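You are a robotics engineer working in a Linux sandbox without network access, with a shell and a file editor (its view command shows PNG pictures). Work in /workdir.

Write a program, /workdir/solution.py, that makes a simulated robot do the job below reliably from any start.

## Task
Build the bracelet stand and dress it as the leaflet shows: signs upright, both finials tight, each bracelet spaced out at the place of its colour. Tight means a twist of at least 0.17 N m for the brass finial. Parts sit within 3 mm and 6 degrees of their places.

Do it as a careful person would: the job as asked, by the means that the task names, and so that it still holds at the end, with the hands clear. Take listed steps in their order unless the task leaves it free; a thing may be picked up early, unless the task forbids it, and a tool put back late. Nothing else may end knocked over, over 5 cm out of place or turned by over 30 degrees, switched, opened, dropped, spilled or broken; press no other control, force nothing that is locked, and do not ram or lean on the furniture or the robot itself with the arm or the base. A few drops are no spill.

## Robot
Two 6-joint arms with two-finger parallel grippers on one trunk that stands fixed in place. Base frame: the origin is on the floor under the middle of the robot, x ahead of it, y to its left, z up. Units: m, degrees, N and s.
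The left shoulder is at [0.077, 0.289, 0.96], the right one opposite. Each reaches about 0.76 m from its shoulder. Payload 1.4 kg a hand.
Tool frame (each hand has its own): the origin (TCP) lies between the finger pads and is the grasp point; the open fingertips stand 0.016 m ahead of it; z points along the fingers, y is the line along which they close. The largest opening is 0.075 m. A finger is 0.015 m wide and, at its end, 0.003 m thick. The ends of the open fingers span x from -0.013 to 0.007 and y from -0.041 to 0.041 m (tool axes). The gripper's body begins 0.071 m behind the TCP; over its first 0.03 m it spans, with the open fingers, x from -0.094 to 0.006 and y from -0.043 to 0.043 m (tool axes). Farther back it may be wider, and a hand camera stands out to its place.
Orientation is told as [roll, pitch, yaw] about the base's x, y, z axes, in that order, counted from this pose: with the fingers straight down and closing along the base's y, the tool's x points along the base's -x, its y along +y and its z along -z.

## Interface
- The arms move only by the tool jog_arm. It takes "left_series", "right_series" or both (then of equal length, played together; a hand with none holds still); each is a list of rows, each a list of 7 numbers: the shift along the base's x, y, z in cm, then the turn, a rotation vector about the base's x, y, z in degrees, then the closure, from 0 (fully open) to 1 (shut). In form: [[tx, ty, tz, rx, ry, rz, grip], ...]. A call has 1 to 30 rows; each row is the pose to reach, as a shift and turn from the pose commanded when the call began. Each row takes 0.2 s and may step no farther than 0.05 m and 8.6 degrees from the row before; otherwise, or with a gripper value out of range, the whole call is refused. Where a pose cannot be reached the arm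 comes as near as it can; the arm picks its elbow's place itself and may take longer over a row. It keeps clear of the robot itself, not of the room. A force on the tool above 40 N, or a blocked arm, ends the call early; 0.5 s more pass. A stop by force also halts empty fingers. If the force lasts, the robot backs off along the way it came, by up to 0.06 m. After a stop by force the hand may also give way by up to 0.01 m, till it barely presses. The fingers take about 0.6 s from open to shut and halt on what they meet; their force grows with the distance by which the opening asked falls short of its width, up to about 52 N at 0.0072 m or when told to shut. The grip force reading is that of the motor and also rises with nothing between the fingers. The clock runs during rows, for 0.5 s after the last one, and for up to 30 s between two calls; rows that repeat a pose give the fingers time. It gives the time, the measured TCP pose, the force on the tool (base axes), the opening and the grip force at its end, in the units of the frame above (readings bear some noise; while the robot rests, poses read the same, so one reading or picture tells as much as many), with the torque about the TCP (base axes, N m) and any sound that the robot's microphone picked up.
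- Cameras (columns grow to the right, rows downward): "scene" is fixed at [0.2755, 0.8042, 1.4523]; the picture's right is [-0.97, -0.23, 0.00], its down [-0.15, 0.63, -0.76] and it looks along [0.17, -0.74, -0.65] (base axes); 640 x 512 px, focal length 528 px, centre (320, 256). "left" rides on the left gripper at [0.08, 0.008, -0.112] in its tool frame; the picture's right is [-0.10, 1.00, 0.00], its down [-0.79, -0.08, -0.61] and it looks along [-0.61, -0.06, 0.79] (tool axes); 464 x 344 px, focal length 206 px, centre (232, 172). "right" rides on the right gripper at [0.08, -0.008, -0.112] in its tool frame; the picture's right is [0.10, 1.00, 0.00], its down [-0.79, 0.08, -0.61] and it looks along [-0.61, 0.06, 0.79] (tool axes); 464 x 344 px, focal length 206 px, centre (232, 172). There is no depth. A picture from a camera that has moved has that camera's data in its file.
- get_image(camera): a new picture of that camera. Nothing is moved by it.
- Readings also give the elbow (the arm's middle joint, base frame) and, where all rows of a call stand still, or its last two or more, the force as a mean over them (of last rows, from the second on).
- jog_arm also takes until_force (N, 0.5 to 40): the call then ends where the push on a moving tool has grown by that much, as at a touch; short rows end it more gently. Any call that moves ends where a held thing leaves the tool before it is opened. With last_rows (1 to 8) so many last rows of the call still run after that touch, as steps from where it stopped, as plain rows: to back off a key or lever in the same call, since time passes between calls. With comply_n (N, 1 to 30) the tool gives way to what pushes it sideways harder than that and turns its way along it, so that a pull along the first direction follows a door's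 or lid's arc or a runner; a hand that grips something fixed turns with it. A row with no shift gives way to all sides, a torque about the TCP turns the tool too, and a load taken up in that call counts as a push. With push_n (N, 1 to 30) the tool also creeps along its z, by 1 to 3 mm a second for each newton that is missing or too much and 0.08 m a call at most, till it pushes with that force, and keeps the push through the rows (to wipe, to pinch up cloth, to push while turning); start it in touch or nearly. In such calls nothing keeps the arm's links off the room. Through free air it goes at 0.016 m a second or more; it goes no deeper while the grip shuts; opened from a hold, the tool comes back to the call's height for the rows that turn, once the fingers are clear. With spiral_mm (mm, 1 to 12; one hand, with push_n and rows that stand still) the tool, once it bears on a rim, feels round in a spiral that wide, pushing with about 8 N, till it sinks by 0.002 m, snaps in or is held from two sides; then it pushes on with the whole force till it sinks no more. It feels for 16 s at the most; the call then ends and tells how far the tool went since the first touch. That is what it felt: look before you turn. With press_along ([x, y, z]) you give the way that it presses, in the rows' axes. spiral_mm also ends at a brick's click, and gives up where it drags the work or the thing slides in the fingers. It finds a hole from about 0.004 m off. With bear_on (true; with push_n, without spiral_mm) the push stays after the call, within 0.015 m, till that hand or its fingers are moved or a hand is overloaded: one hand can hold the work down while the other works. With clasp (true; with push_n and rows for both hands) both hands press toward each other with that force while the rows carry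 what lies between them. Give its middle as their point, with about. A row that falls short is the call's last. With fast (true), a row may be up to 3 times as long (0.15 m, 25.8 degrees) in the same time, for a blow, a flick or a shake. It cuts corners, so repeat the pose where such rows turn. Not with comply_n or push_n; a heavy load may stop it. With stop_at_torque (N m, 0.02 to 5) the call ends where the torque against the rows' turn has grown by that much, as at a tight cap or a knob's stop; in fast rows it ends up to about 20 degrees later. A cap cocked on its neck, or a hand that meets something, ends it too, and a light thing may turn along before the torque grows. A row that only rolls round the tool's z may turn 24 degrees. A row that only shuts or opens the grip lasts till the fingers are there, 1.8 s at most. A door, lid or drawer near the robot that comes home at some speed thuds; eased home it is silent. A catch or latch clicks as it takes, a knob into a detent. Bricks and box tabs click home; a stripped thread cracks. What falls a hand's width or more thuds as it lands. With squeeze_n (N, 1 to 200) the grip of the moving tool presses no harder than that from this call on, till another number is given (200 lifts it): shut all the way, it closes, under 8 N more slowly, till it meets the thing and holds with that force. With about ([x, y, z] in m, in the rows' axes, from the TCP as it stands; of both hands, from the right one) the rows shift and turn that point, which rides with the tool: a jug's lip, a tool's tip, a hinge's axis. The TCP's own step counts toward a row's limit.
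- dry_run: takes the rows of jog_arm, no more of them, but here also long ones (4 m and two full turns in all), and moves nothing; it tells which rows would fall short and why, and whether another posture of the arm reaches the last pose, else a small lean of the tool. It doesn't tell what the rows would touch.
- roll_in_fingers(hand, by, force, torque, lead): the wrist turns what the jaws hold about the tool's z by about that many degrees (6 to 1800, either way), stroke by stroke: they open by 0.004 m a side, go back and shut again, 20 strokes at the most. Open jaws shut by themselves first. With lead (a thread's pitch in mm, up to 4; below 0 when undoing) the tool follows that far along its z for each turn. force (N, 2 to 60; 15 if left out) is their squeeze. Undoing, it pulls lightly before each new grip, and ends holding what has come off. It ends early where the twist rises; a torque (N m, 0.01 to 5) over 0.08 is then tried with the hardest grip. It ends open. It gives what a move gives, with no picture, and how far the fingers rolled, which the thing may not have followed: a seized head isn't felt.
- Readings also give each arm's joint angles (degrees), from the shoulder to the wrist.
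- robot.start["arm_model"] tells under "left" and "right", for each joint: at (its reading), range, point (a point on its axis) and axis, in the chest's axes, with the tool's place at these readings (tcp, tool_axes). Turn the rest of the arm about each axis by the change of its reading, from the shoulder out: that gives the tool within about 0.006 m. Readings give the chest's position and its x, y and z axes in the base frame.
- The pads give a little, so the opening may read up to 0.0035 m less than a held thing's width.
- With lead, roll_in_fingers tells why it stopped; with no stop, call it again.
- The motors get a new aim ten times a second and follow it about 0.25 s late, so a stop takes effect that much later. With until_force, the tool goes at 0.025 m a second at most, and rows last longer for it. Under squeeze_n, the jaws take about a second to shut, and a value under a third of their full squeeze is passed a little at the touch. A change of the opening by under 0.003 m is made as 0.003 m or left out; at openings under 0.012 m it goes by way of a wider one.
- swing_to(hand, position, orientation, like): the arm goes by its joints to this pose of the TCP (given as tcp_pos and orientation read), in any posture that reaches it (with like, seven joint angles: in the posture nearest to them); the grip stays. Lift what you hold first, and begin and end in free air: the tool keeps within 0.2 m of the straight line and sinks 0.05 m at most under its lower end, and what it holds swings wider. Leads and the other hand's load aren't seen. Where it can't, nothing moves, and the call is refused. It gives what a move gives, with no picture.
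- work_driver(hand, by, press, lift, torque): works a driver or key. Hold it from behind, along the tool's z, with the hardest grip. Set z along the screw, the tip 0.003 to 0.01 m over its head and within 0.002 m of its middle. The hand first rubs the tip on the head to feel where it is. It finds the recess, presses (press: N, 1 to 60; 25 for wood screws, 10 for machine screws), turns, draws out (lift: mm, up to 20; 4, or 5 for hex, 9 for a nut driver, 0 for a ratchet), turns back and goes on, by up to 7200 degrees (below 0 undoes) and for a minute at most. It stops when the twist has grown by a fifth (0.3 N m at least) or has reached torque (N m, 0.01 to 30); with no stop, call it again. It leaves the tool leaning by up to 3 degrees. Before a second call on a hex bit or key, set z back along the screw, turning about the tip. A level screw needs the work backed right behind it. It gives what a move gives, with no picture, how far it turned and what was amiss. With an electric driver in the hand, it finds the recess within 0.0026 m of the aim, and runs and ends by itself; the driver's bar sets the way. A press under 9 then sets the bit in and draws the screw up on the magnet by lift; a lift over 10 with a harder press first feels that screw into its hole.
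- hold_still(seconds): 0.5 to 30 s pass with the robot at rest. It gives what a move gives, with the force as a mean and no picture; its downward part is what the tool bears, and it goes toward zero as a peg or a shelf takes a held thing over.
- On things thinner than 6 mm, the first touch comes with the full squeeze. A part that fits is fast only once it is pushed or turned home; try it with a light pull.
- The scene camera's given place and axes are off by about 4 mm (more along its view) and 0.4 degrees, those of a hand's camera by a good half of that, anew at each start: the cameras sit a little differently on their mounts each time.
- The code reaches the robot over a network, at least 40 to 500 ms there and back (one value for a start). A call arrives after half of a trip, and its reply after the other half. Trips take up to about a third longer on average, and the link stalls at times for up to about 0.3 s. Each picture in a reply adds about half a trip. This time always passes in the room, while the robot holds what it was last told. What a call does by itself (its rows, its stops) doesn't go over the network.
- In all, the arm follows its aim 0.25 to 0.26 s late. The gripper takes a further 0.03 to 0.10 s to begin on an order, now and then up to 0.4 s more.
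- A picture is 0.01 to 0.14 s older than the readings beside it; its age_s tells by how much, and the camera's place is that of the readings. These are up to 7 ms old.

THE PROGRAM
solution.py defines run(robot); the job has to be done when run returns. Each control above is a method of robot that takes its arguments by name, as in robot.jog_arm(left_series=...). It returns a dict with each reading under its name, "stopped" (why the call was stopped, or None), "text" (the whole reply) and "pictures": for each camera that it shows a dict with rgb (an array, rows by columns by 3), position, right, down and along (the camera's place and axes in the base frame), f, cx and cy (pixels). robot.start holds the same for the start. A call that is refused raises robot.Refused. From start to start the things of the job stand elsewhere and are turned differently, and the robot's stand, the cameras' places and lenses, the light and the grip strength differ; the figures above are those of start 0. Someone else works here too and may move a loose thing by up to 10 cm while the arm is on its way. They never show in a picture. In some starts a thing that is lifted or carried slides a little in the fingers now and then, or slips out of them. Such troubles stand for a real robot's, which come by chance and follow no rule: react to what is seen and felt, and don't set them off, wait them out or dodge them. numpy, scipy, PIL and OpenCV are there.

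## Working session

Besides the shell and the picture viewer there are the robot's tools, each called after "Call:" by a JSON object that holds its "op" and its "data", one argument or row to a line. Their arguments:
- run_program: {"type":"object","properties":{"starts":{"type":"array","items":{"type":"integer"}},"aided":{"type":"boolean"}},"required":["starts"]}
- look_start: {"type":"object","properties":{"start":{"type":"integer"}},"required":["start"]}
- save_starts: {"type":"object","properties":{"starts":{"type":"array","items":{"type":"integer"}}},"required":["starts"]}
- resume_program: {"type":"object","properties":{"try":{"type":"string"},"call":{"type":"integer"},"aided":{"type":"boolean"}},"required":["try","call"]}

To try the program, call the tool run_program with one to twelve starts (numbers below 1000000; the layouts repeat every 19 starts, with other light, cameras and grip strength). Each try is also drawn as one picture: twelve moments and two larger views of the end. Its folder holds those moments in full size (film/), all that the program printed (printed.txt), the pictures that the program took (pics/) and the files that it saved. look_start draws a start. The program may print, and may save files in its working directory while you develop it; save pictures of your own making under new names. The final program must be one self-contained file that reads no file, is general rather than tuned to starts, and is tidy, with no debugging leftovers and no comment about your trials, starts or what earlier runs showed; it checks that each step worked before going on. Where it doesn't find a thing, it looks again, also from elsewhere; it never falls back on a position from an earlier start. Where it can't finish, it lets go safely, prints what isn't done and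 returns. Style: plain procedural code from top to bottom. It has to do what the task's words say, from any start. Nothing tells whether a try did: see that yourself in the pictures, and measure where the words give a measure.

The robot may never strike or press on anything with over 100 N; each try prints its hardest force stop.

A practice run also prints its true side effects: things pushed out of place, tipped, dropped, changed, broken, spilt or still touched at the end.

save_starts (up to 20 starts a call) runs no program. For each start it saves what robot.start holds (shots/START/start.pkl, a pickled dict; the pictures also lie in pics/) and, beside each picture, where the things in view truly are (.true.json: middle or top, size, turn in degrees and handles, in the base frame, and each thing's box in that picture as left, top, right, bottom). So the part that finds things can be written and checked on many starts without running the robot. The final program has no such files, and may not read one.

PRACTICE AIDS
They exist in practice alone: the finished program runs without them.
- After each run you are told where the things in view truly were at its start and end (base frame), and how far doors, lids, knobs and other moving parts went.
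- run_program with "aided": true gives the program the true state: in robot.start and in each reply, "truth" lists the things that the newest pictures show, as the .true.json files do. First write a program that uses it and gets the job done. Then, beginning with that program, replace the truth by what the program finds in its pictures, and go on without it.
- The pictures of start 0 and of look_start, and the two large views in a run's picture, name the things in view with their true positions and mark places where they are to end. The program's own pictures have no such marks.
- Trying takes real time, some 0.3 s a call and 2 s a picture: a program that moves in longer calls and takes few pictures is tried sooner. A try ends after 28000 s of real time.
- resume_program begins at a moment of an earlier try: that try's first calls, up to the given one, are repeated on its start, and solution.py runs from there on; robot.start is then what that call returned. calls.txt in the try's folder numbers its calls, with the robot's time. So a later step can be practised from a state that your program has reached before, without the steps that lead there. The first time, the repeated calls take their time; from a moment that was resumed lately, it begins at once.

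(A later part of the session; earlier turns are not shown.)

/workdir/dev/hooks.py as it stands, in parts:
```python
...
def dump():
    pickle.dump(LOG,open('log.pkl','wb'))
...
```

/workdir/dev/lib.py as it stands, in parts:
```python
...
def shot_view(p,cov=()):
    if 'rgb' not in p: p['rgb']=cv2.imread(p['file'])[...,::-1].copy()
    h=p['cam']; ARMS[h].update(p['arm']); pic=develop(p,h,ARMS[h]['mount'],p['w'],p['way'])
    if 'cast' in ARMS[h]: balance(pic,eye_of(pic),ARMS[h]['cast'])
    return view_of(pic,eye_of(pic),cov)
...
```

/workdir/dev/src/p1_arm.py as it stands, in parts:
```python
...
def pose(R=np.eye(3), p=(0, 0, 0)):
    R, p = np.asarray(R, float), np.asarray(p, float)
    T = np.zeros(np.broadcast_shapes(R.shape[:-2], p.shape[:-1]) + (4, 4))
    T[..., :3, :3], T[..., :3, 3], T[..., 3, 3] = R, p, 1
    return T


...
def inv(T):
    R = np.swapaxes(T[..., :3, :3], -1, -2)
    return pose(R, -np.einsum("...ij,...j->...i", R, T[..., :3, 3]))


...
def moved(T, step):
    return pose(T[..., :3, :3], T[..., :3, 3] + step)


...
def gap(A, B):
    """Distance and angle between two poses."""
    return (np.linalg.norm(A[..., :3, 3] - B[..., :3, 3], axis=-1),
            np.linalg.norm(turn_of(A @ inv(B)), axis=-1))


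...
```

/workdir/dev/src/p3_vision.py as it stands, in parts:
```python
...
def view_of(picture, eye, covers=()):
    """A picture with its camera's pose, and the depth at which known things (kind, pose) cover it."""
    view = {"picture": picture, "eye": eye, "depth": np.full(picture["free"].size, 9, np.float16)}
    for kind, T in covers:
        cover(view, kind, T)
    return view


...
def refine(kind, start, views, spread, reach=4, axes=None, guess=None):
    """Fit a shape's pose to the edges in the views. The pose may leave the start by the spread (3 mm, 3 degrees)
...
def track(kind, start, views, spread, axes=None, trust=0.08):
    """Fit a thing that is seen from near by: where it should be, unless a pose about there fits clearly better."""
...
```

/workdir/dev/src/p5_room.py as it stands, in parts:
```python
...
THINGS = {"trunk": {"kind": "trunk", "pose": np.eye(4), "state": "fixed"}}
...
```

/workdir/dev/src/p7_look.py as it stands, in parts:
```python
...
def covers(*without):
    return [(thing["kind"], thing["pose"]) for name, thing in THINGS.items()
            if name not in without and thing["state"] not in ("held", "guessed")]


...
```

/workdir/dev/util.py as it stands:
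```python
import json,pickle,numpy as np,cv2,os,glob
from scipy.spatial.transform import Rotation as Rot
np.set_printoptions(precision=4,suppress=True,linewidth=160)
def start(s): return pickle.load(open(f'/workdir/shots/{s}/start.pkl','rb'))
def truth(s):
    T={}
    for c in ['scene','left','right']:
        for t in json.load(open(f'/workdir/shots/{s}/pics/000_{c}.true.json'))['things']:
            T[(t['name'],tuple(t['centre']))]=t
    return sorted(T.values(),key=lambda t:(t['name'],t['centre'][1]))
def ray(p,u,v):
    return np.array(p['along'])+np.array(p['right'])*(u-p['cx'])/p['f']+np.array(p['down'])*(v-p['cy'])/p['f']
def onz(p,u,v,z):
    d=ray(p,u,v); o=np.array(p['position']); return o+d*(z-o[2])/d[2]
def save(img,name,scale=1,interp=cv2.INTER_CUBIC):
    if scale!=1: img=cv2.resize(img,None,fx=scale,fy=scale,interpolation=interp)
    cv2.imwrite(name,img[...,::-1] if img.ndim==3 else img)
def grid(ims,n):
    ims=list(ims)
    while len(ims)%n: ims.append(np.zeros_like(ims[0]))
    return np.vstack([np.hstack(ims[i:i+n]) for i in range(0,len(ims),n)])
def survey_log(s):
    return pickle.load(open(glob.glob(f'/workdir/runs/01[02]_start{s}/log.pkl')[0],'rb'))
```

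```bash
cd /workdir/dev; cat src/pb_fit.py src/pc_screw.py; cat ringtest2.py
```

```text
# ---------------------------------------------------------------- fitting parts together

# How a kind goes in: the corner that leads (mm), and along x and y: the tilt toward it, how far aside of its mate it comes down (mm)
# and the force (N) with which it then slides up to it. The last two are negative where the held part has the hole.
ENTRIES = {"sign": ((2, 27, -27), (14, 8), (1.2, 2.5, 0), (1.1, 1.4, 0)), "post": ((10, 10, 0), (8, 8), (3.5, 3.5, 0), (1, 1, 0)),
           "collar": ((11, 11, -4.5), (9, 9), (-2, -2, 0), (-1.2, -1.2, 0)), "bar": ((7.5, 7.5, -23), (8, 8), (-2.5, -2.5, 0), (-1.4, -1.4, 0)),
           "finial": ((2, 2, -11), (11, 11), (-1.8, -1.8, 0), (-1, -1, 0))}
WAYS = np.array([[1, 1, 0], [1, -1, 0], [-1, 1, 0], [-1, -1, 0]])
# A post leans in its socket by this share of its height before it resists.
POST_PLAY = 0.045
# The entry in stages: rows; shares of the way aside and of the mate's play; height (mm); shares of both tilts; shares of both
# sideways forces; and the downward force (N).
ENTRY_STAGES = [(0, 1, 0, 4, 1, 1, 0, 0, 0), (4, 1, 0, -3, 1, 1, 0, 0, 0), (2, 1, 0, -3, 1, 1, 0, 0, 2.5),
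                (4, -0.3, -1, -3, 1, 1, 1.2, 1.2, 2.5), (2, -0.3, -1, -4, 1, 1, 1.2, 1.2, 2.5),
                (5, -0.3, -1, -4, 0, 1, 1, 1.8, 2), (1, -0.3, -1, -4, 0, 1, 1, 1.8, 2),
                (6, -0.3, -1, -5, 0, 0, 0.7, 1.3, 2.5), (3, 0, -0.3, -6, 0, 0, 0.2, 0.3, 3.5)]


def stages(*keys):
    """Values, one a row, that go evenly from each key (rows, values...) to the next."""
    keys = np.array(keys, float)
    return np.stack([np.interp(np.arange(1, keys[:, 0].sum() + 1), np.cumsum(keys[:, 0]), column) for column in keys[:, 1:].T], -1)


def entry_poses(entry, mouth, way):
    """Poses of a part about the mouth of its place, row by row, the forces on its leading corner, and that corner."""
    corner, (along, across), aside, force, play = entry
    rows, corner = stages(*ENTRY_STAGES), (way + UP) * corner / 1000
    places = rows[:, 2:3] * UP + (rows[:, 1:2] * play - rows[:, :1] * aside) * way
    tilts = pose(rot(rows[:, [4, 3, 3]] * [-way[1] * across, way[0] * along, 0]))
    forces = (rows[:, [5, 6, 6]] * force * way) @ mouth[:3, :3].T - rows[:, 7:] * UP
    return mouth @ pose(p=corner + places / 1000) @ tilts @ pose(p=-corner), forces, corner


def best_ways(hand, entry, mouth, post):
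    """The corners toward which the held part can be tilted, first the one with the most room."""
    costs = []
    for way in WAYS:
        poses = entry_poses(entry, mouth, way)[0][::3]
        q = joints_for(hand, poses @ inv(ARMS[hand]["hold"]))
        room = min(arm_room(hand, q, ARMS[hand]["width"], [post]).min(), thing_room(THINGS[ARMS[hand]["held"]]["kind"], poses, [post or "base"]).min())
        costs.append(strain(q).max() + 100 * max(0.015 - room, 0) if room > 0 else np.inf)
    dbg("ways", np.array(costs))
    return [WAYS[k] for k in np.argsort(costs) if np.isfinite(costs[k])]


def catch(robot, hand, entry, mouth, way):
    """Dip one corner into its mate, slide up to it and straighten, first one way and then the other.
    Gives how deep (m) the part then is."""
    poses, forces, corner = entry_poses(entry, mouth, way)
    carry(robot, hand, poses[0], 0.008)
    dbg("catch", way[:2], (put(inv(mouth) @ held_pose(hand), [corner])[0] - corner) * 1000)
    for part in np.split(np.arange(len(poses)), [6, 12, 18]):
        press(robot, hand, poses[part], np.c_[forces, 0 * forces][part], corner)
        reached = put(inv(mouth) @ held_pose(hand), [corner])[0] - corner
        dbg("   ..", reached * 1000, turn_of(inv(mouth) @ held_pose(hand)))
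        if (reached * way * np.sign(entry[3])).max() > 0.007 + entry[4] / 1000:
            return 0.0
    return -reached[2]


def entry_for(step):
    """A kind's entry, widened by how far (mm) its post leans at that height."""
    corner, tilts, aside, force = ENTRIES[step["family"]]
    play = POST_PLAY * (SHAFT[step["post"]] + TENON * (step["family"] != "collar")) if step["post"] else 0
    return corner, tilts, np.array(aside) - play / 2 * (step["family"] != "finial"), force, play


def anchor(robot, hand, mate, picture=None):
    """The pose that takes a part of the stand from where it is noted to where this hand's camera sees it.
    The base stands in for a part that is hidden; if neither is there, the base counts as lost."""
    picture, thing, base = picture or snap(robot, hand), THINGS[mate], THINGS["base"]["pose"]
    if ARMS[hand]["held"]:
        see_hold(hand, picture)
    view = view_with_load(hand, picture, mate, "base")
    seen, share, count, _ = refine("base", base, [view], [3, 3, 2, 0.5, 0.5, 1], 5)
    offset, merit = seen @ inv(base) if share > 0.6 else np.eye(4), 0.0
    dbg("base", off(offset @ thing["pose"], thing["pose"]), share, count)
    if mate != "base":
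        seen, merit = track(thing["kind"], offset @ thing["pose"], [view], [2, 2, 1, 1, 1, 1.5])
        dbg("mate", off(seen @ shift(z=SHAFT.get(mate, 0) / 1000), thing["pose"] @ shift(z=SHAFT.get(mate, 0) / 1000)), merit)
        offset = seen @ inv(thing["pose"]) if merit > 0.4 else offset
    if count > 25 and share < 0.3 and merit < 0.25:
        THINGS["base"]["state"] = "guessed"
        raise RuntimeError("the base isn't where it was")
    return offset


def enter_mouth(robot, hand, goal, step):
    """Lead the held part into or over its mate, by another corner at each try. Gives how deep (m) it then is."""
    entry, mouth = entry_for(step), goal @ shift(z=step["depth"])
    if not (ways := best_ways(hand, entry, mouth, step["post"])):
        raise RuntimeError("no room to tilt it")
    if step["post"]:
        carry(robot, hand, mouth @ shift(z=0.004), 0.008)
    return catch(robot, hand, entry, mouth, ways[step["attempt"] % len(ways)])


def insert(robot, hand, P, step, mate):
    """Set a sign or post into the base, or a collar or bar over its post. Tells whether it went home.
    One that has slid in the fingers unseen seems to stay high, so later tries allow for that."""
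    goal = anchor(robot, hand, mate) @ P
    return enter_mouth(robot, hand, goal, step) > 0.006 and sink(robot, hand, goal, 5) < (0.016 if step["attempt"] > 1 else 0.003)


def withdraw(robot, hand, step):
    """Take the held part straight off its place, if it is there."""
    base, now = THINGS["base"]["pose"], held_pose(hand)
    place, out = (base @ step["place"])[:3, 3], base[:3, :3] @ step["out"]
    left = (place + out - now[:3, 3]) @ unit(out)
    if 0.002 < left < np.linalg.norm(out) + 0.03 and np.linalg.norm(np.cross(place - now[:3, 3], unit(out))) < 0.03:
        relax(robot, hand)
        if step["family"] == "bracelet":
            carry(robot, hand, now := moved(now, SAG + (place[2] - now[2, 3]) * UP), 0.006)
        carry(robot, hand, moved(now, left * unit(out)), 0.006)


def hang(robot, hand, P, step, mate):
    """Lower a bracelet onto its bar, and again with a corrected aim till it is at its place."""
    along, bias = THINGS["base"]["pose"][:3, :3] @ unit(step["out"]), 0.0
    for left in range(6)[::-1]:
        goal = anchor(robot, hand, mate) @ P
        carry(robot, hand, moved(goal, -bias * along - 0.001 * UP), 0.004)
        miss = (held_pose(hand) - goal)[:3, 3] @ along
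        dbg("hung", off(held_pose(hand), goal), bias * 1000)
        if abs(miss) < 0.0008 or not left:
            break
        bias += 0.7 * miss
        carry(robot, hand, moved(goal, 0.012 * along + SAG), 0.005)


def thread(robot, hand, P, step, mate):
    """Pass a bracelet over the end of its bar and along to its place. Tells whether it went on."""
    out, goal = THINGS["base"]["pose"][:3, :3] @ step["out"], moved(anchor(robot, hand, mate) @ P, SAG)
    carry(robot, hand, moved(goal, out - 0.008 * unit(out)), 0.008)
    dbg("mouth", off(held_pose(hand), moved(goal, out)))
    carry(robot, hand, moved(goal, 0.012 * unit(out)), 0.008)
    if (held_pose(hand) - goal)[:3, 3] @ unit(out) > 0.018:
        return False
    hang(robot, hand, P, step, mate)
    return True


# ---------------------------------------------------------------- screwing a finial on

TURNING_GRASP = pinches(spin(), 0, -8, (35,), 24)[0]
THREAD_LENGTH, THREAD_PITCH = 0.0053, 0.0008
# The twist asked for, and the most that the joints' friction adds to its reading (N m).
TIGHT, TWIST_FRICTION = 0.17, 0.1


def is_fast(robot, hand, mate):
    """Try with a light pull whether the held finial is on its thread: then it hardly rises, or its bar rises with it."""
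    relax(robot, hand)
    start, bar = held_pose(hand), anchor(robot, hand, mate) @ THINGS[mate]["pose"]
    carry(robot, hand, moved(start, 0.011 * UP), 0.004)
    views, lift = [glance(robot, hand, mate)], held_pose(hand) @ inv(start)
    stayed, rose = [closeness("bar", refine("bar", T, views, [1, 1, 0.5, 1, 1, 1], 3)[0], views) for T in (bar, lift @ bar)]
    dbg("pull", off(held_pose(hand), start), stayed, rose)
    if fast := (held_pose(hand) - start)[2, 3] < 0.004 or rose > max(stayed + 0.08, 0.4):
        sink(robot, hand, start, 4)
    return fast


def set_on_stud(robot, hand, P, step, mate):
    """Set a finial on its stud. Tells whether the thread took it; one that drops right down belongs on the other post."""
    goal, finial = anchor(robot, hand, mate) @ P, THINGS[ARMS[hand]["held"]]
    height = sink(robot, hand, goal, 3) if enter_mouth(robot, hand, goal, step) > 0.002 else step["depth"]
    if abs(height - THREAD_LENGTH) < 0.002 or is_fast(robot, hand, mate):
        return True
    if height < THREAD_LENGTH:
        finial["misfit"] = step["post"]
    return False


def about_stud(goal, height, yaws):
    """Poses of a finial that stands so high above its place, at these turns."""
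    return moved(goal @ pose(rot(np.asarray(yaws, float)[:, None] * UP)), height * UP)


def stroke_of(hand, goal, name, mate):
    """The longest run of turns, clockwise from above, through which the hand can follow a finial."""
    yaws = np.arange(180, -181, -5)
    q = joints_for(hand, about_stud(goal, 0.0, yaws) @ TURNING_GRASP[0])
    fine = np.maximum(strain(q), strain(joints_for(hand, about_stud(goal, 0.045, yaws) @ TURNING_GRASP[0]))) < 1.1
    fine[fine] = arm_room(hand, q[fine], 0.04, [name], [mate]) > 0.006
    run = max(np.split(np.arange(len(yaws)), np.nonzero(~fine)[0]), key=len)
    return yaws[run[fine[run]]]


def turn_on_stud(robot, hand, goal, turns, yaw, force=0.0):
    """Turn the hand about the stud to that yaw, bearing down with that force on a finial that has had so many turns."""
    now, height = yaw_of(inv(goal) @ held_pose(hand)), max(THREAD_LENGTH - THREAD_PITCH * turns, 0) + 0.0005
    yaws = np.linspace(now, yaw, int(abs(yaw - now) / 6.5) + 3)[1:]
    press(robot, hand, about_stud(goal, height, yaws), np.tile(force * DOWNWARD, (len(yaws), 1)), (0, 0, -0.011))


def tighten(robot, step, mate):
    """Screw a finial down, stroke by stroke, till it has twice resisted with more than the twist that is asked for."""
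    finial, P = THINGS[step["by"]], THINGS["base"]["pose"] @ step["place"]
    hand, yaws = max([(hand, stroke_of(hand, P, step["by"], mate)) for hand in SIDE], key=lambda stroke: len(stroke[1]))
    if len(yaws) < 8:
        raise RuntimeError("no room to turn it")
    arm, stops = ARMS[hand], np.linspace(yaws[0], yaws[-1], len(yaws) // 12 + 2)
    dbg("tighten", hand, stops)
    approach(robot, hand, 0.04, about_stud(P, 0.045, stops)[0] @ TURNING_GRASP[0])
    goal, arm["hold"] = anchor(robot, hand, mate) @ P, inv(TURNING_GRASP[0])
    carry(robot, hand, about_stud(goal, THREAD_LENGTH, stops)[0], 0.006)
    while step["resisted"] < 2:
        turn_on_stud(robot, hand, goal, step["turns"], stops[0])
        grip(robot, hand, 0.0, 45)
        if abs(arm["width"] - 0.024) > 0.004:
            finial["state"] = "guessed"
            grip(robot, hand, 0.04)
            glide(robot, hand, moved(tool_of(hand), LIFT))
            raise RuntimeError("it isn't between the fingers")
        if step["turns"] > 13:
            step["turns"] = 6.0
            if not is_fast(robot, hand, mate):
                finial.update(state="held", misfit=step["post"])
                arm["held"], arm["grasp"] = step["by"], TURNING_GRASP
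                glide(robot, hand, moved(tool_of(hand), LIFT / 2))
            raise RuntimeError("it doesn't get tight")
        for start, stop in zip(stops, stops[1:]) if step["turns"] > 4.5 else [stops[[0, -1]]]:
            if step["resisted"] < 2:
                step["turns"] += (start - stop) / 360
                turn_on_stud(robot, hand, goal, step["turns"], stop, 1)
                step["resisted"] += step["turns"] > 5.5 and arm["twist"] > TIGHT + TWIST_FRICTION
                dbg("   turn", step["turns"], off(held_pose(hand), about_stud(goal, 0, [stop])[0]), arm["twist"])
        relax(robot, hand)
        grip(robot, hand, 0.04)
    glide(robot, hand, moved(tool_of(hand), LIFT))
from lib import *
np.set_printoptions(precision=2,suppress=True,linewidth=200)
D=pickle.load(open('/tmp/ringviews.pkl','rb')); R=[]
def hanging(name, bar, views):
    poses = moved(bar, np.outer(np.r_[-1, 1][:, None] * np.arange(0.029, 0.12, 0.0015), bar[:3, 0]) - SAG)
    others = np.array([thing["pose"][:3, 3] for other, thing in THINGS.items() if other != name])
    poses = poses[np.linalg.norm(poses[:, None, :3, 3] - others, axis=-1).min(1) > 0.016]
    c,e=likeness("hung bracelet", poses, views)
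    return poses[np.argmax(c+2*e)]
k=int(sys.argv[1])
for n,s,i,m,p in D[k::2]:
    THINGS.clear(); THINGS.update(p['things']); T=THINGS[m]['pose']
    bar=min((b for b in THINGS if THINGS[b]['kind']=='bar'),key=lambda b:gap(THINGS[b]['pose'],T)[0]); B=THINGS[bar]['pose']
    v=shot_view(p,covers(bar,'base')); base=THINGS['base']['pose']
    seen,share,_,_=refine('base',base,[v],[3,3,2,.5,.5,1],5); O=seen@inv(base) if share>.6 else np.eye(4)
    seen,merit=track('bar',O@B,[v],[2,2,1,1,1,1.5]); O=seen@inv(B) if merit>.4 else O
    v=view_of(v['picture'],v['eye'],covers(m)); ax=O@pose(B[:3,:3],T[:3,3])
    a,ma=track('bracelet',O@T,[v],[5,1,.5,1,1,7],ax,0.)
    H=hanging(m,O@B,[v]); b,mb=track('hung bracelet',H,[v],[3,1,.5,1,1,7],pose(ax[:3,:3],H[:3,3]),0.)
    f=lambda X:(inv(ax)@X)[0,3]*1000
    R.append((n,s,i,m.split()[0],f(a),ma,f(H),f(b),mb)); p.pop('rgb')
pickle.dump(R,open(f'/tmp/rr{k}.pkl','wb'))
```

```bash
cd /workdir/dev; cat src/p3_vision.py
```

```text
# ---------------------------------------------------------------- pictures

def colour_tables():
    """For each colour bin: how much likelier each material is than the background, and which dye it shows."""
    bins = np.stack(np.meshgrid(*[low + (np.arange(n) + 0.5) * step for low, step, n in COLOUR_BINS], indexing="ij"), -1)
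    bins, model = bins.reshape(-1, 1, 3), np.array(list(MATERIALS.values()))
    spread = np.sqrt(model[:, 3:] ** 2 + (np.array([0.015, 0.02, 0]) * (0.7 - np.minimum(bins[..., 2:], 0))) ** 2)
    likely = np.exp(-0.5 * (((bins - model[:, :3]) / spread) ** 2).sum(-1)) / spread.prod(-1) + 1
    verdicts = np.clip(np.log(2 * likely / (likely.mean(1) + likely[:, 0])[:, None]) / 1.5, -1, 1)
    paper, laced = verdicts[:, MATERIAL["paper"]], verdicts[:, MATERIAL["laced"]]
    plain = verdicts[:, [MATERIAL[name] for name in ("walnut", "oak", "velvet")]].max(1)
    tints, rays = bins[:, 0, :2] - LACE, np.array(list(HUES.values())) - LACE
    dyes = (unit(tints) @ unit(rays).T > 0.95) & ((np.linalg.norm(tints, axis=1) > 0.3) & (plain < 0.3))[:, None]
    laced[:] = np.max([2 * dyes.any(1) - 1, laced, 0.5 * paper], 0)
    unlike = np.maximum(np.linalg.norm(bins[:, 0, :2] - MATERIALS["velvet"][:2], axis=1) / 0.07 - 1.8, bins[:, 0, 2] / 0.25 + 1.8)
    return np.c_[verdicts, np.clip(unlike, -1, 1)].astype(np.float32), dyes


LACE = (0.12, -0.17)
HUES = {"teal": (-1.0, 0.08), "blue": (-0.4, 0.6), "purple": (0.43, 0.55), "red": (0.85, -0.02),
        "orange": (0.75, -0.52), "yellow": (0.22, -1.1), "green": (-0.6, -0.6)}
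COLOUR_BINS = [(-1.0, 0.025, 104), (-1.5, 0.03, 84), (-3.0, 0.25, 14)]
COLOUR_TABLE, DYE_TABLE = colour_tables()


def project(picture, X):
    return X[..., :2] / np.maximum(X[..., 2:], 1e-3) * picture["f"] + picture["centre"]


def in_sight(picture, X, pixels):
    """Whether points fall on a part of the picture that the gripper leaves free, and their places in it."""
    rows, columns = picture["free"].shape
    u = np.clip(pixels[..., 0] + 0.5, 0, columns - 1).astype(np.int32)
    v = np.clip(pixels[..., 1] + 0.5, 0, rows - 1).astype(np.int32)
    place = v * columns + u
    return picture["free"].ravel()[place] & (X[..., 2] > 0.02), place


def gripper_pieces(width):
    """Corners of convex pieces (tool frame) that cover the fingers and the gripper's body."""
    tip = np.array([[5, 0, 15], [-10, 0, 15], [5, 3, 15], [5, 8, -12], [-26, 0, -8], [5, 0, -30]]) / 1000
    root = np.array([[5, 8, -12], [5, 24, -50], [5, 0, -60], [5, 14, -70], [-26, 0, -8], [-48, 0, -29], [-92, 0, -48]]) / 1000
    body = np.array([[x, y, z] for x, z in ((7, -64), (7, -95), (-94, -50), (-94, -95)) for y in (-44, 44)]) / 1000
    return [(piece + [0, width / 2, 0]) * [1, side, 1] for piece in (tip, root) for side in (-1, 1)] + [body]


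def develop(shot, hand, mount, width, way):
    """A picture made ready for fitting: colour bins, edge directions and the part that the gripper leaves free."""
    seen_from = pose(Rotation.from_matrix(np.array([shot["right"], shot["down"], shot["along"]]).T).as_matrix(), shot["position"])
    smooth = cv2.GaussianBlur(shot["rgb"].astype(np.float32), (0, 0), 0.6)
    picture = {"hand": hand, "q": inverse(hand, seen_from @ inv(CAMERA_MOUNT[hand])), "way": way, "width": width,
               "smooth": np.round(smooth).astype(np.uint8), "f": shot["f"], "centre": np.array([shot["cx"], shot["cy"]]) - 0.5}
    free = np.zeros(smooth.shape[:2], np.uint8)
    free[3:-3, 3:-3] = 1
    for piece in gripper_pieces(width):
        outline = cv2.convexHull(np.round(project(picture, put(inv(mount), piece))).astype(np.int32))
        cv2.fillPoly(free, [outline], 0)
        cv2.polylines(free, [outline], True, 0, 5)
    picture["free"] = free > 0
    shade = np.log(smooth + 12)
    du, dv = cv2.Sobel(shade, cv2.CV_32F, 1, 0) / 8, cv2.Sobel(shade, cv2.CV_32F, 0, 1) / 8
    uu, vv, uv = [cv2.GaussianBlur(product.sum(-1), (0, 0), 1.3) for product in (du * du, dv * dv, du * dv)]
    picture["grain"] = np.float16(np.stack([uu - vv, 2 * uv], -1) / (uu + vv + 0.004)[..., None]).reshape(-1, 2)
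    return picture


def tints_of(picture, places=slice(None)):
    """Log red/green, log blue/green and log brightness of pixels."""
    shade = np.log(picture["smooth"].reshape(-1, 3)[places] + np.float32(12))
    return shade @ np.float32([[1, 0, 1 / 3], [-1, -1, 1 / 3], [0, 1, 1 / 3]])


def table_pixels(picture, eye):
    """Tints of the pixels that look at the stretch of table in front of the robot."""
    x, y = np.meshgrid(np.arange(0.3, 0.72, 0.01), np.arange(-0.5, 0.6, 0.01))
    X = put(inv(eye), np.stack([x.ravel(), y.ravel(), np.full(x.size, TABLE_Z)], -1))
    seen, place = in_sight(picture, X, project(picture, X))
    return tints_of(picture, place[seen])


def balance(picture, eye, cast):
    """Refer the colours to those of the table top, and bin them."""
    tints = table_pixels(picture, eye)
    tints = tints[np.abs(tints[:, :2] - cast[:2]).max(1) < 0.06]
    level = np.percentile(tints[:, 2], 75) if len(tints) > 150 else cast[2]
    tints = (tints_of(picture) - np.float32([cast[0], cast[1], level])).T
    index = [np.clip((tint - low) / step, 0, n - 1).astype(int) for tint, (low, step, n) in zip(tints, COLOUR_BINS)]
    picture["bins"] = np.ravel_multi_index(index, [n for _, _, n in COLOUR_BINS]).astype(np.int32)


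# ---------------------------------------------------------------- fitting shapes to pictures

def first_hit(eye, ways, frames, halves):
    """How far along each way from the eye it meets each box, in lengths of that way."""
    back = inv(frames)
    start, ways = put(back, [eye]), ways @ np.swapaxes(back[:, :3, :3], 1, 2) + 1e-12
    a, b = (-halves[:, None] - start) / ways, (halves[:, None] - start) / ways
    enter, leave = np.minimum(a, b).max(-1), np.maximum(a, b).min(-1)
    return np.where((enter < leave) & (enter > 0), enter, np.inf)


def view_of(picture, eye, covers=()):
    """A picture with its camera's pose, and the depth at which known things (kind, pose) cover it."""
    view = {"picture": picture, "eye": eye, "depth": np.full(picture["free"].size, 9, np.float16)}
    for kind, T in covers:
        cover(view, kind, T)
    return view


def cover(view, kind, T):
    picture = view["picture"]
    depth = view["depth"].reshape(picture["free"].shape)
    for frame, half in zip(inv(view["eye"]) @ T @ SHAPES[kind]["frames"], SHAPES[kind]["cores"] + 0.001):
        corners = put(frame, CORNERS * half)
        pixels = np.clip(project(picture, corners), 0, depth.shape[::-1])
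        (u0, v0), (u1, v1) = pixels.min(0).astype(int), np.ceil(pixels.max(0)).astype(int)
        if corners[:, 2].max() > 0 and u1 > u0 and v1 > v0:
            flat = (np.stack(np.meshgrid(np.arange(u0, u1, 2), np.arange(v0, v1, 2)), -1) + 0.5 - picture["centre"]) / picture["f"]
            hits = first_hit(np.zeros(3), np.insert(flat.reshape(-1, 2), 2, 1, 1), frame[None], half[None]).reshape(flat.shape[:2])
            depth[v0:v1, u0:u1] = np.minimum(depth[v0:v1, u0:u1], hits.repeat(2, 0).repeat(2, 1)[:v1 - v0, :u1 - u0])


def edges_in_view(view, T, edges):
    """Pixels and normals of edge samples at poses T in the camera, and which are outlines or creases in sight."""
    picture = view["picture"]
    X, turn = put(T, edges[:, :3]), np.swapaxes(T[..., :3, :3], -1, -2)
    eye = inv(T)[..., None, :3, 3]
    sight = unit(edges[:, :3] - eye)
    a, b = (sight * edges[:, 6:9]).sum(-1), (sight * edges[:, 9:12]).sum(-1)
    pixels, along = project(picture, X), edges[:, 3:6] @ turn
    normal = unit((along[..., :2] * X[..., 2:] - X[..., :2] * along[..., 2:])[..., ::-1] * [1, -1])
    seen, place = in_sight(picture, X, pixels)
    seen &= view["depth"][place] > X[..., 2] - 0.004
    outline = seen & np.where(edges[:, 12] > 0, a * b < 0, (np.minimum(a, b) < -0.1) & ((a * b < 0) | (a == b)))
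    crease = seen & ~outline & (edges[:, 12] == 0) & (np.maximum(a, b) < 0)
    return pixels, normal, place, outline, crease


def likeness(kind, poses, views, samples=120):
    """How well a shape at each pose fits the colours and edges of the views (-1 to 1), and how much of it is seen."""
    skin, edges = SHAPES[kind]["skin"][:samples], SHAPES[kind]["edges"][:2 * samples]
    sums = np.zeros((4, len(poses)))
    for view in views:
        picture, cameras = view["picture"], inv(view["eye"]) @ poses
        ahead = np.nonzero(cameras[:, 2, 3] > 0.3 * np.linalg.norm(cameras[:, :3, 3], axis=1))[0]
        for some in np.array_split(ahead, len(ahead) // 1000 + 1):
            T = cameras[some]
            X = put(T, skin[:, :3])
            seen, place = in_sight(picture, X, project(picture, X))
            facing = -(unit(X) * (skin[:, 3:6] @ np.swapaxes(T[:, :3, :3], 1, 2))).sum(-1)
            near = 1 / np.maximum(np.linalg.norm(T[:, :3, 3], axis=1), 0.3) ** 2
            weight = seen * np.maximum(facing, 0) * (view["depth"][place] > X[..., 2] - 0.004)
            sums[0, some] += near * (weight * COLOUR_TABLE[picture["bins"][place], skin[:, 6].astype(int)]).sum(1)
            sums[1, some] += near * weight.sum(1)
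            _, normal, place, outline, _ = edges_in_view(view, T, edges)
            grain = picture["grain"][place]
            agree = grain[..., 0] * (normal[..., 0] ** 2 - normal[..., 1] ** 2) + grain[..., 1] * 2 * normal.prod(-1)
            sums[2, some] += near * (outline * agree).sum(1)
            sums[3, some] += near * outline.sum(1)
    doubt = 0.25 * len(skin)
    return sums[0] / (sums[1] + doubt), sums[2] / (sums[3] + doubt)


def trace(view, kind, T, reach):
    """Look across each visible edge sample for the nearest clear edge in the picture."""
    picture, form = view["picture"], SHAPES[kind]
    edges = form["edges"]
    pixels, normal, _, outline, crease = edges_in_view(view, inv(view["eye"]) @ T, edges)
    seen = np.nonzero(outline | crease & (reach < 4))[0]
    eye = (inv(T) @ view["eye"])[:3, 3]
    seen = seen[(first_hit(eye, edges[seen, :3] - eye, form["frames"], form["cores"]) > 0.995).all(0)]
    if not len(seen):
        return None
    pixels, normal, steps = pixels[seen], normal[seen], np.arange(-reach - 1, reach + 1.01, 0.5)
    profile = np.float32(0)
    for aside in (-1.2, 0, 1.2):
        where = (pixels[:, None] + normal[:, None] * steps[:, None] + aside * normal[:, None, ::-1] * [1, -1]).astype(np.float32)
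        profile = profile + cv2.remap(picture["smooth"], where[..., 0], where[..., 1], cv2.INTER_LINEAR, borderMode=cv2.BORDER_REPLICATE) / 3
    slope = np.linalg.norm(profile[:, 2:] - profile[:, :-2], axis=-1)
    before, peak, after, steps = slope[:, :-2], slope[:, 1:-1], slope[:, 2:], steps[2:-2]
    strength = peak / (profile[:, 2:-2].mean(-1) + 25) * ((peak >= before) & (peak >= after))
    best = (np.sqrt(strength) * np.exp(-0.5 * (steps / (0.8 * reach)) ** 2)).argmax(1)
    a, b, c, strength = [array[np.arange(len(best)), best] for array in (before, peak, after, strength)]
    offset = steps[best] + 0.5 * np.clip(0.5 * (a - c) / (a - 2 * b + c - 1e-6), -0.5, 0.5)
    return {"points": edges[seen, :3], "pixels": pixels + normal * offset[:, None], "normal": normal, "which": seen,
            "weight": np.clip((strength - 0.04) / 0.2, 0, 1) * np.where(outline[seen], 1, 0.4), "outline": outline[seen]}


def refine(kind, start, views, spread, reach=4, axes=None, guess=None):
    """Fit a shape's pose to the edges in the views. The pose may leave the start by the spread (3 mm, 3 degrees)
    in the given axes. Gives the pose, the share of outline found, its number of samples and the fit's information."""
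    axes = pose(p=start[:3, 3]) if axes is None else axes
    stiffness = np.diag((np.array(spread, float) * np.repeat([0.001, np.pi / 180], 3)) ** -2.0)
    T, reaches = start if guess is None else guess, [reach * 0.62 ** k for k in range(8) if reach * 0.62 ** k > 2.2] + [2, 2]
    for reach in reaches:
        traces = [(view, trace(view, kind, T, reach)) for view in views]
        traces = [(view, found) for view, found in traces if found]
        if not traces:
            return start, 0.0, 0, np.zeros((6, 6))
        scale = max(0.35 * reach - 0.1, 0.6)
        for _ in range(3):
            information, pull, misses = np.zeros((6, 6)), np.zeros(6), []
            for view, found in traces:
                camera = inv(view["eye"]) @ axes
                local = put(inv(axes) @ T, found["points"])
                X, normal = put(camera, local), found["normal"]
                miss = ((found["pixels"] - project(view["picture"], X)) * normal).sum(1)
                slope = np.c_[normal, -(normal * X[:, :2]).sum(1) / X[:, 2]] * view["picture"]["f"] / X[:, 2:] @ camera[:3, :3]
                J = np.c_[slope, np.cross(local, slope)]
                weight = found["weight"] / (1 + (miss / scale) ** 2) ** 2 / (2 * scale) ** 2
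                information += J.T @ (J * weight[:, None])
                pull += J.T @ (weight * miss)
                misses.append(((np.abs(miss) < 1) & (found["weight"] > 0.1))[found["outline"]])
            off = inv(axes) @ T @ inv(start) @ axes
            step = np.linalg.solve(information + stiffness, pull - stiffness @ np.r_[off[:3, 3], np.radians(turn_of(off))])
            T = axes @ pose(rot(np.degrees(step[3:])), step[:3]) @ inv(axes) @ T
    hits = np.concatenate(misses)
    return T, hits.sum() / (len(hits) + 3), len(hits), information


# ---------------------------------------------------------------- finding things on the table

CELL = 0.004
SHARES_ROOM = [{"bracelet", "tray"}, {"short post", "tall post", "holder"}, {"cream sign", "black sign", "red sign", "rack"}]
TABLE = np.array([[0.1, -0.8], [1.0, 0.8]])


def on_table(points, margin):
    return ((points[..., :2] >= TABLE[0] + margin) & (points[..., :2] <= TABLE[1] - margin)).all(-1)


def chart(views, low, high):
    """A grid over part of the table, for which the views' verdicts on each material are gathered height by height."""
    return {"views": views, "low": np.array(low), "size": np.ceil((np.array(high) - low) / CELL).astype(int), "layers": {}}


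def layer(grid, level):
    if level not in grid["layers"]:
        x, y = np.meshgrid(*[grid["low"][k] + CELL * np.arange(grid["size"][k]) for k in (0, 1)], indexing="ij")
        points = np.stack([x.ravel(), y.ravel(), np.full(x.size, TABLE_Z + 2 * CELL * level)], -1)
        total, weights = np.zeros((x.size, len(MATERIAL)), np.float32), np.full(x.size, 1, np.float32)
        for view in grid["views"]:
            X = put(inv(view["eye"]), points)
            seen, place = in_sight(view["picture"], X, project(view["picture"], X))
            seen = np.nonzero(seen & (view["depth"][place] > X[:, 2] - 0.01))[0]
            weight = (np.maximum((X[seen] ** 2).sum(1), 0.09) ** -1.5).astype(np.float32) / 3
            total[seen] += weight[:, None] * COLOUR_TABLE[view["picture"]["bins"][place[seen]]]
            weights[seen] += weight
        grid["layers"][level] = (total / weights[:, None]).T.reshape(-1, *x.shape).copy()
    return grid["layers"][level]


def yaws_for(kind, rest):
    period = RESTS[kind][rest][1]
    return spaced(period / 2, np.clip(0.35 / SHAPES[kind]["radius"], 5, 15))


def hunches(kind, rest, grid, count):
    """The poses on the grid, lying in one way, whose colours fit best."""
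    resting, skin = RESTS[kind][rest][0], SHAPES[kind]["skin"]
    best, best_yaw = np.full(grid["size"], -1.0), np.zeros(grid["size"])
    for yaw in yaws_for(kind, rest):
        T = spin(z=yaw) @ resting
        shown = skin[skin[:, 3:6] @ T[:3, :3].T @ [-0.5, 0, 0.85] > 0.2][:48]
        score = np.zeros(grid["size"], np.float32)
        for (x, y, z), material in zip(put(T, shown[:, :3]) / CELL, shown[:, 6].astype(int)):
            score += np.roll(layer(grid, round(z / 2))[material], (-round(x), -round(y)), (0, 1)) / len(shown)
        best_yaw[score > best], best = yaw, np.maximum(best, score)
    cells = np.argwhere((best >= cv2.dilate(best, np.ones((3, 3)))) & (best > -0.3))
    cells = cells[np.argsort(-best[tuple(cells.T)])]
    cells = cells[on_table(grid["low"] + CELL * cells, 0.0)][:count]
    places = np.c_[grid["low"] + CELL * cells, np.full(len(cells), TABLE_Z)]
    return pose(rot(best_yaw[tuple(cells.T)][:, None] * AXES[2]), places) @ resting


def scatter(T, spread, count, axes=None):
    """Poses strewn about a pose by the spread (3 mm, 3 degrees) in the given axes; the first is the pose itself."""
    steps = np.random.default_rng(1).normal(size=(count, 6)) * spread * (np.arange(count) > 0)[:, None]
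    axes = pose(p=T[:3, 3]) if axes is None else axes
    return axes @ nudge(steps) @ inv(axes) @ T


def best_views(views, T, count=5):
    """The views that show a place from nearest and with least in the way."""
    merits = []
    for view in views:
        X = put(inv(view["eye"]), T[:3, 3] + CORNERS * 0.02)
        seen, place = in_sight(view["picture"], X, project(view["picture"], X))
        merits.append((seen & (view["depth"][place] > X[:, 2] - 0.03)).mean() / np.linalg.norm(X[0]) ** 2)
    return [views[k] for k in np.argsort(merits)[::-1][:count] if merits[k] > 0]


def settle_on(kind, T, views, spread):
    """Search about a pose, then fit the edges. Gives the pose and its merit."""
    for part in (1, 0.4):
        poses = scatter(T, part * np.array(spread), 120)
        T = poses[np.argmax(sum(likeness(kind, poses, views, 60)))]
    T, found, _, _ = refine(kind, T, views, np.maximum(spread, 0.3), 3)
    colour, edge = likeness(kind, T[None], views, 200)
    return T, float(found + colour[0] + 2 * edge[0]) / 4


def closeness(kind, T, views):
    """How closely clear edges and the right colours lie where a thing at this pose would show them (up to 1).
    Edges that run across the picture count as much as those that run up it."""
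    marks, counts = np.zeros(2), np.ones(2)
    for view in views:
        if found := trace(view, kind, T, 2):
            miss = ((found["pixels"] - project(view["picture"], put(inv(view["eye"]) @ T, found["points"]))) * found["normal"]).sum(1)
            shares = found["outline"][:, None] * found["normal"] ** 2
            marks, counts = marks + (np.sqrt(found["weight"]) * np.exp(-(miss / 0.7) ** 2)) @ shares, counts + shares.sum(0)
    return float(0.75 * (marks / counts).mean() + 0.25 * likeness(kind, T[None], views, 200)[0][0])


def track(kind, start, views, spread, axes=None, trust=0.08):
    """Fit a thing that is seen from near by: where it should be, unless a pose about there fits clearly better."""
    poses = scatter(start, spread, 400, axes)
    guesses = [start, start, *poses[np.argsort(-sum(likeness(kind, poses, views, 60)))[:3]]]
    fits = [refine(kind, start, views, spread, reach, axes, guess)[0] for guess, reach in zip(guesses, (3, 8, 5, 5, 5))]
    merits = np.array([closeness(kind, T, views) for T in fits])
    best = np.argmax(merits + [trust, 0, 0, 0, 0])
    return fits[best], merits[best]


def carrier_of(thing):
    """The base for a part that is fitted, the tray for a bracelet that stands in one, else None."""
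    if thing["state"] == "placed":
        return "base"
    trays = [name for name in STOCK["tray"][1] if name in THINGS and thing["kind"] == "bracelet" and thing["rest"] == "upright"]
    return next((name for name in trays if (np.abs(inv(THINGS[name]["pose"]) @ thing["pose"])[:2, 3] < [0.1, 0.03]).all()), None)


def riders(name):
    """The parts that go along when a thing is moved."""
    return [other for other, thing in THINGS.items() if carrier_of(thing) == name]


def is_vacant(kind, poses):
    """Whether a thing could be at each pose, given those that are known."""
    mates = [other for group in SHARES_ROOM if kind in group for other in group - {kind}]
    skip = [name for name, thing in THINGS.items() if thing["kind"] in mates or thing["state"] in ("held", "guessed")] + riders(kind)
    others = [thing for name, thing in THINGS.items() if name not in skip]
    apart = np.linalg.norm(poses[..., None, :3, 3] - [other["pose"][:3, 3] for other in others], axis=-1)
    least = [0.1 if kind == other["kind"] == "tray" else min(0.02, SHAPES[kind]["radius"]) for other in others]
    return (thing_room(kind, poses, ["table", *skip]) > -0.005) & (apart > least).all(-1)


def try_poses(kind, rest, poses, scores, views, tries):
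    """Fit the most promising of these poses. Gives (merit, rest, pose) for each."""
    radius, found, taken = SHAPES[kind]["radius"], [], []
    slack, turn = max(4, 40 * radius), np.clip(0.25 / radius, 2.5, 10)
    spread = [slack, slack, 2 if rest == "upright" and kind not in ("tray", "base", "finial", "collar") else 0, 0, 0, turn]
    poses = poses[np.argsort(-scores)[:200]]
    for T in poses[is_vacant(kind, poses)]:
        if len(taken) < tries and all(gap(T, other)[0] > 0.0045 * slack for other in taken):
            taken.append(T)
            T, merit = settle_on(kind, T, best_views(views, T), spread)
            found.append((merit, rest, T))
    return found


def set_down(thing):
    """Put a thing at the height at which it rests; a bracelet stands higher in a tray than on the table."""
    T, height = thing["pose"], RESTS[thing["kind"]][thing["rest"]][0][2, 3]
    if (thing["kind"], thing["rest"]) == ("bracelet", "upright"):
        height = 0.038 if carrier_of(thing) else 0.0325
    thing["pose"] = moved(T, (TABLE_Z + height - T[2, 3]) * AXES[2])


def find(kind, views, rests, tries=6):
    """Likely poses of a kind of thing anywhere on the table."""
    grid, found = chart(views, TABLE[0] - 0.05, TABLE[1]), []
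    for rest in rests:
        poses = hunches(kind, rest, grid, 200)
        found += try_poses(kind, rest, poses, sum(likeness(kind, poses, views, 60)), views, tries)
    return found


def floor_at(places):
    """The height of what a thing would lie on at each place."""
    heights = np.full(len(places), TABLE_Z)
    for thing in THINGS.values():
        if thing["kind"] in ("base", "tray", "rack", "holder") and thing["state"] != "guessed":
            half = SHAPES[thing["kind"]]["solids"][1][0]
            over = (np.abs(put(inv(thing["pose"]), places)[:, :2]) < half[:2]).all(1)
            heights[over] = (thing["pose"] @ SHAPES[thing["kind"]]["middle"])[2, 3] + half[2]
    return heights


def search(kind, views, rests, centre, reach):
    """The same near one place, also on top of other things, by trying every pose there."""
    steps, found = spaced(reach, max(0.005, 0.06 * SHAPES[kind]["radius"])), []
    places = np.array([[centre[0] + x, centre[1] + y, TABLE_Z] for x in steps for y in steps if np.hypot(x, y) <= reach])
    places = np.unique(np.vstack([places, np.c_[places[:, :2], floor_at(places)]]), axis=0)
    near = best_views(views, pose(p=centre), 4)
    for rest in rests:
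        resting = RESTS[kind][rest][0]
        resting = moved(resting, (resting @ SHAPES[kind]["middle"])[:3, 3] * [-1, -1, 0])
        poses = np.vstack([moved(spin(z=yaw) @ resting, places) for yaw in yaws_for(kind, rest)])
        found += try_poses(kind, rest, poses, sum(likeness(kind, poses, near, 30)), views, 3)
    return found


def middle_of(kind, T):
    return (T @ SHAPES[kind]["middle"])[..., :3, 3]


def fit_freely(kind, T, views):
    """Search widely about a pose, for a thing that leans on another. Gives the pose and its merit."""
    turn = np.clip(0.9 / SHAPES[kind]["radius"], 7, 28)
    for part in (1, 1, 0.6, 0.35):
        poses = scatter(T, part * np.array([9, 9, 7, turn, turn, turn]), 500, pose(spin(z=100 * part)[:3, :3], middle_of(kind, T)))
        T = poses[np.argmax(sum(likeness(kind, poses, views, 60)))]
    return settle_on(kind, T, views, [2, 2, 2, turn / 5, turn / 5, turn / 5])


def print_up(T, views):
    """A sign's pose, turned in its plane so that its print lies in the upper half."""
    y, z = np.meshgrid(spaced(0.023, 0.001), spaced(0.023, 0.001))
    points, toward = np.c_[np.zeros(y.size), y.ravel(), z.ravel()], np.zeros(3)
    for view in views:
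        X = put(inv(view["eye"]) @ T, points)
        seen, place = in_sight(view["picture"], X, project(view["picture"], X))
        shade = tints_of(view["picture"], place)[:, 2].reshape(y.shape)
        detail = np.abs(shade - cv2.GaussianBlur(shade, (0, 0), 2.5)).ravel()
        toward += (detail - detail.mean()) @ points * (seen & (view["depth"][place] > X[:, 2] - 0.004)).mean() ** 4
    return T @ max(turns(0, 90), key=lambda turn: turn[:3, 2] @ toward)


def hues_of(T, views):
    """For a bracelet, the share of its outside that shows each colour; white is the lack of any."""
    skin, dyes = SHAPES["bracelet"]["skin"], [np.zeros((20, len(HUES)))]
    skin = skin[skin[:, 6] == MATERIAL["laced"]]
    for view in best_views(views, T, 8):
        camera = inv(view["eye"]) @ T
        X = put(camera, skin[:, :3])
        seen, place = in_sight(view["picture"], X, project(view["picture"], X))
        seen &= (view["depth"][place] > X[:, 2] - 0.006) & ((unit(X) * (skin[:, 3:6] @ camera[:3, :3].T)).sum(1) < -0.2)
        dyes.append(DYE_TABLE[view["picture"]["bins"][place[seen]]])
    shares = np.sqrt(np.vstack(dyes).mean(0))
    return dict(zip([*HUES, "white"], [*shares, 0.45 - shares.max()]))


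def find_table(grid):
    """Note the stretch that the table top covers."""
    bare = cv2.morphologyEx((layer(grid, 0)[MATERIAL["table"]] > 0.15).astype(np.uint8), cv2.MORPH_OPEN, np.ones((3, 3)))
    x, y = [grid["low"][k] + CELL * np.arange(grid["size"][k]) for k in (0, 1)]
    near = x[np.argmax(bare[:, np.abs(y) < 0.55].mean(1) > 0.12)]
    across = y[bare[(x > near) & (x < near + 0.4)].mean(0) > 0.3]
    TABLE[:] = [[near, across.min(initial=-0.5)], [near + 0.65, across.max(initial=0.5)]]


def odd_spots(views):
    """Places on the table where something lies that isn't known, the oddest first."""
    grid = chart(views, TABLE[0] + 0.008, TABLE[1] - 0.02)
    odd = cv2.GaussianBlur(np.maximum(0.2 - layer(grid, 0)[MATERIAL["table"]], 0), (0, 0), 4)
    cells, spots = np.argwhere(odd > -1)[np.argsort(-odd.ravel())[:np.count_nonzero(odd > 0.1)]], []
    places = np.c_[grid["low"] + CELL * cells, np.full(len(cells), TABLE_Z + 0.02)]
    places = places[room_round(places[:, None], 0.0, ["table", "unknown"]) > 0.01] if len(cells) else places
    while len(places):
        spots.append(places[0])
        places = places[np.linalg.norm(places - places[0], axis=1) > 0.05]
    return spots
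```

```bash
cd /workdir/dev; cat lib.py | head -40; ls -la /tmp/ringviews.pkl; cat > ringtest3.py <<'EOF'
from lib import *
np.set_printoptions(precision=2,suppress=True,linewidth=200)
D=pickle.load(open('/tmp/ringviews.pkl','rb')); R=[]
k=int(sys.argv[1])
for n,s,i,m,p in D[k::2]:
    THINGS.clear(); THINGS.update(p['things']); T=THINGS[m]['pose']
    bar=min((b for b in THINGS if THINGS[b]['kind']=='bar'),key=lambda b:gap(THINGS[b]['pose'],T)[0]); B=THINGS[bar]['pose']
    v=shot_view(p,covers(bar,'base')); base=THINGS['base']['pose']
    seen,share,_,_=refine('base',base,[v],[3,3,2,.5,.5,1],5); O=seen@inv(base) if share>.6 else np.eye(4)
    seen,merit=track('bar',O@B,[v],[2,2,1,1,1,1.5]); O=seen@inv(B) if merit>.4 else O
    v=view_of(v['picture'],v['eye'],covers(m)); ax=O@pose(B[:3,:3],T[:3,3])
    f=lambda X:(inv(ax)@X)[0,3]*1000
    sk=lambda X:np.degrees(np.arcsin(np.clip((ax[:3,1]@X[:3,0])*np.sign(ax[:3,0]@X[:3,0]),-1,1)))
    a,ma=track('bracelet',O@T,[v],[5,1,.5,1,1,7],ax,0.)
    b,mb=track('hung bracelet',O@T,[v],[5,1,.5,1,1,7],ax,0.)
    row=[f(a),ma,sk(a),f(b),mb,sk(b)]
    for d in (-.022,.022,-.012,.012):
        S=moved(O@T,d*ax[:3,0]); c,mc=track('hung bracelet',S,[v],[5,1,.5,1,1,7],pose(ax[:3,:3],S[:3,3]),0.)
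        row+=[f(c),mc]
    R.append((n,s,i,m.split()[0],*row)); p.pop('rgb')
pickle.dump(R,open(f'/tmp/rr{k}.pkl','wb'))
EOF
export OMP_NUM_THREADS=1 OPENBLAS_NUM_THREADS=1; (time python ringtest3.py 0) 2>&1 | tail -4 & python ringtest3.py 1; wait
```

```text
import sys,time; sys.path.insert(0,'/workdir/dev')
from util import *
for _f in sorted(glob.glob('/workdir/dev/src/p*.py')): exec(compile(open(_f).read(),_f,'exec'))
bare=view_of
def overlay(view,items,k=2,mask=False):
    pic=view['picture']; im=cv2.resize(np.clip(pic['smooth'],0,255).astype(np.uint8),None,fx=k,fy=k,interpolation=cv2.INTER_CUBIC)
    if mask: im[cv2.resize(pic['free'].astype(np.uint8),None,fx=k,fy=k,interpolation=cv2.INTER_NEAREST)==0,0]+=60
    for kind,T in items:
        f=trace(view,kind,T,2)
        if f:
            for u in project(pic,put(inv(view['eye'])@T,f['points'])): cv2.circle(im,tuple(np.int32((u+.5)*k)),max(1,k//3),(0,255,0),-1)
    return im[::-1,::-1]
def true_things(s):
    out=[]
    for t in truth(s):
        n=t['name']; c=np.array(t['centre']); y=t['yaw']
        if 'base' in n: out.append(('base',pose(rot([0,0,y+90]),[c[0],c[1],.768])))
        elif 'post' in n: out.append((n.split()[0]+' post',pose(rot([0,0,y+90]),[c[0],c[1],.746])))
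        elif 'collar' in n: out.append(('collar',pose(rot([0,0,y]),c)))
        elif 'velvet' in n: out.append(('bar',pose(rot([0,0,y]),c)))
        elif 'bracelet' in n: out.append(('bracelet',pose(rot([0,0,y])@rot([0,t['tilt'],0]),c)))
    S=sorted([t['centre'] for t in truth(s) if 'sign' in t['name']])
    if len(S)==3: out+=[(k+' sign',pose(p=c)) for k,c in zip(('red','cream','black'),S)]
    return out
def oldcam(h,p,q,way,tau,mount):
    T=forward(h,q+p[:6]+p[17:23]*way+p[23:29]*tau+p[29:35]*np.tanh(tau/.1)); sh=pose(p=shoulder(h))
    return sh@pose(rot([p[9],p[10],0]),p[6:9]/1000)@inv(sh)@T@pose(rot(p[11:14]),p[14:17]/1000)@mount
def true_views(s):
    CAL=pickle.load(open('/tmp/cal.pkl','rb')); OUT=pickle.load(open('/tmp/sight.pkl','rb')); L,M=survey_log(s); V=[]
    for h in SIDE:
        o=OUT[s,h]; W=[]
        for x in o['S']:
            p=L[x['i']]; pic=develop(p,h,o['mount'],p['w'],p['way']); W.append(bare(pic,oldcam(h,CAL[s,h],x['q'],x['way'],x['tau'],o['mount'])))
        t=np.vstack([table_pixels(v['picture'],v['eye']) for v in W]); t=t[t[:,2]>np.percentile(t[:,2],45)]; cast=np.median(t,0)
        for v in W: balance(v['picture'],v['eye'],cast)
        V+=W
    return V
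def more_things(s):
    T=true_things(s); d=dict(T)
    T.append(('holder',pose(p=np.r_[(d['short post'][:2,3]+d['tall post'][:2,3])/2,.753]))); T.append(('rack',pose(p=np.r_[d["cream sign"][:2,3],.752])))
-rw-r--r-- 1 agent agent 1331524 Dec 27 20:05 /tmp/ringviews.pkl

real	1m20.952s
user	1m19.946s
sys	0m0.170s
```

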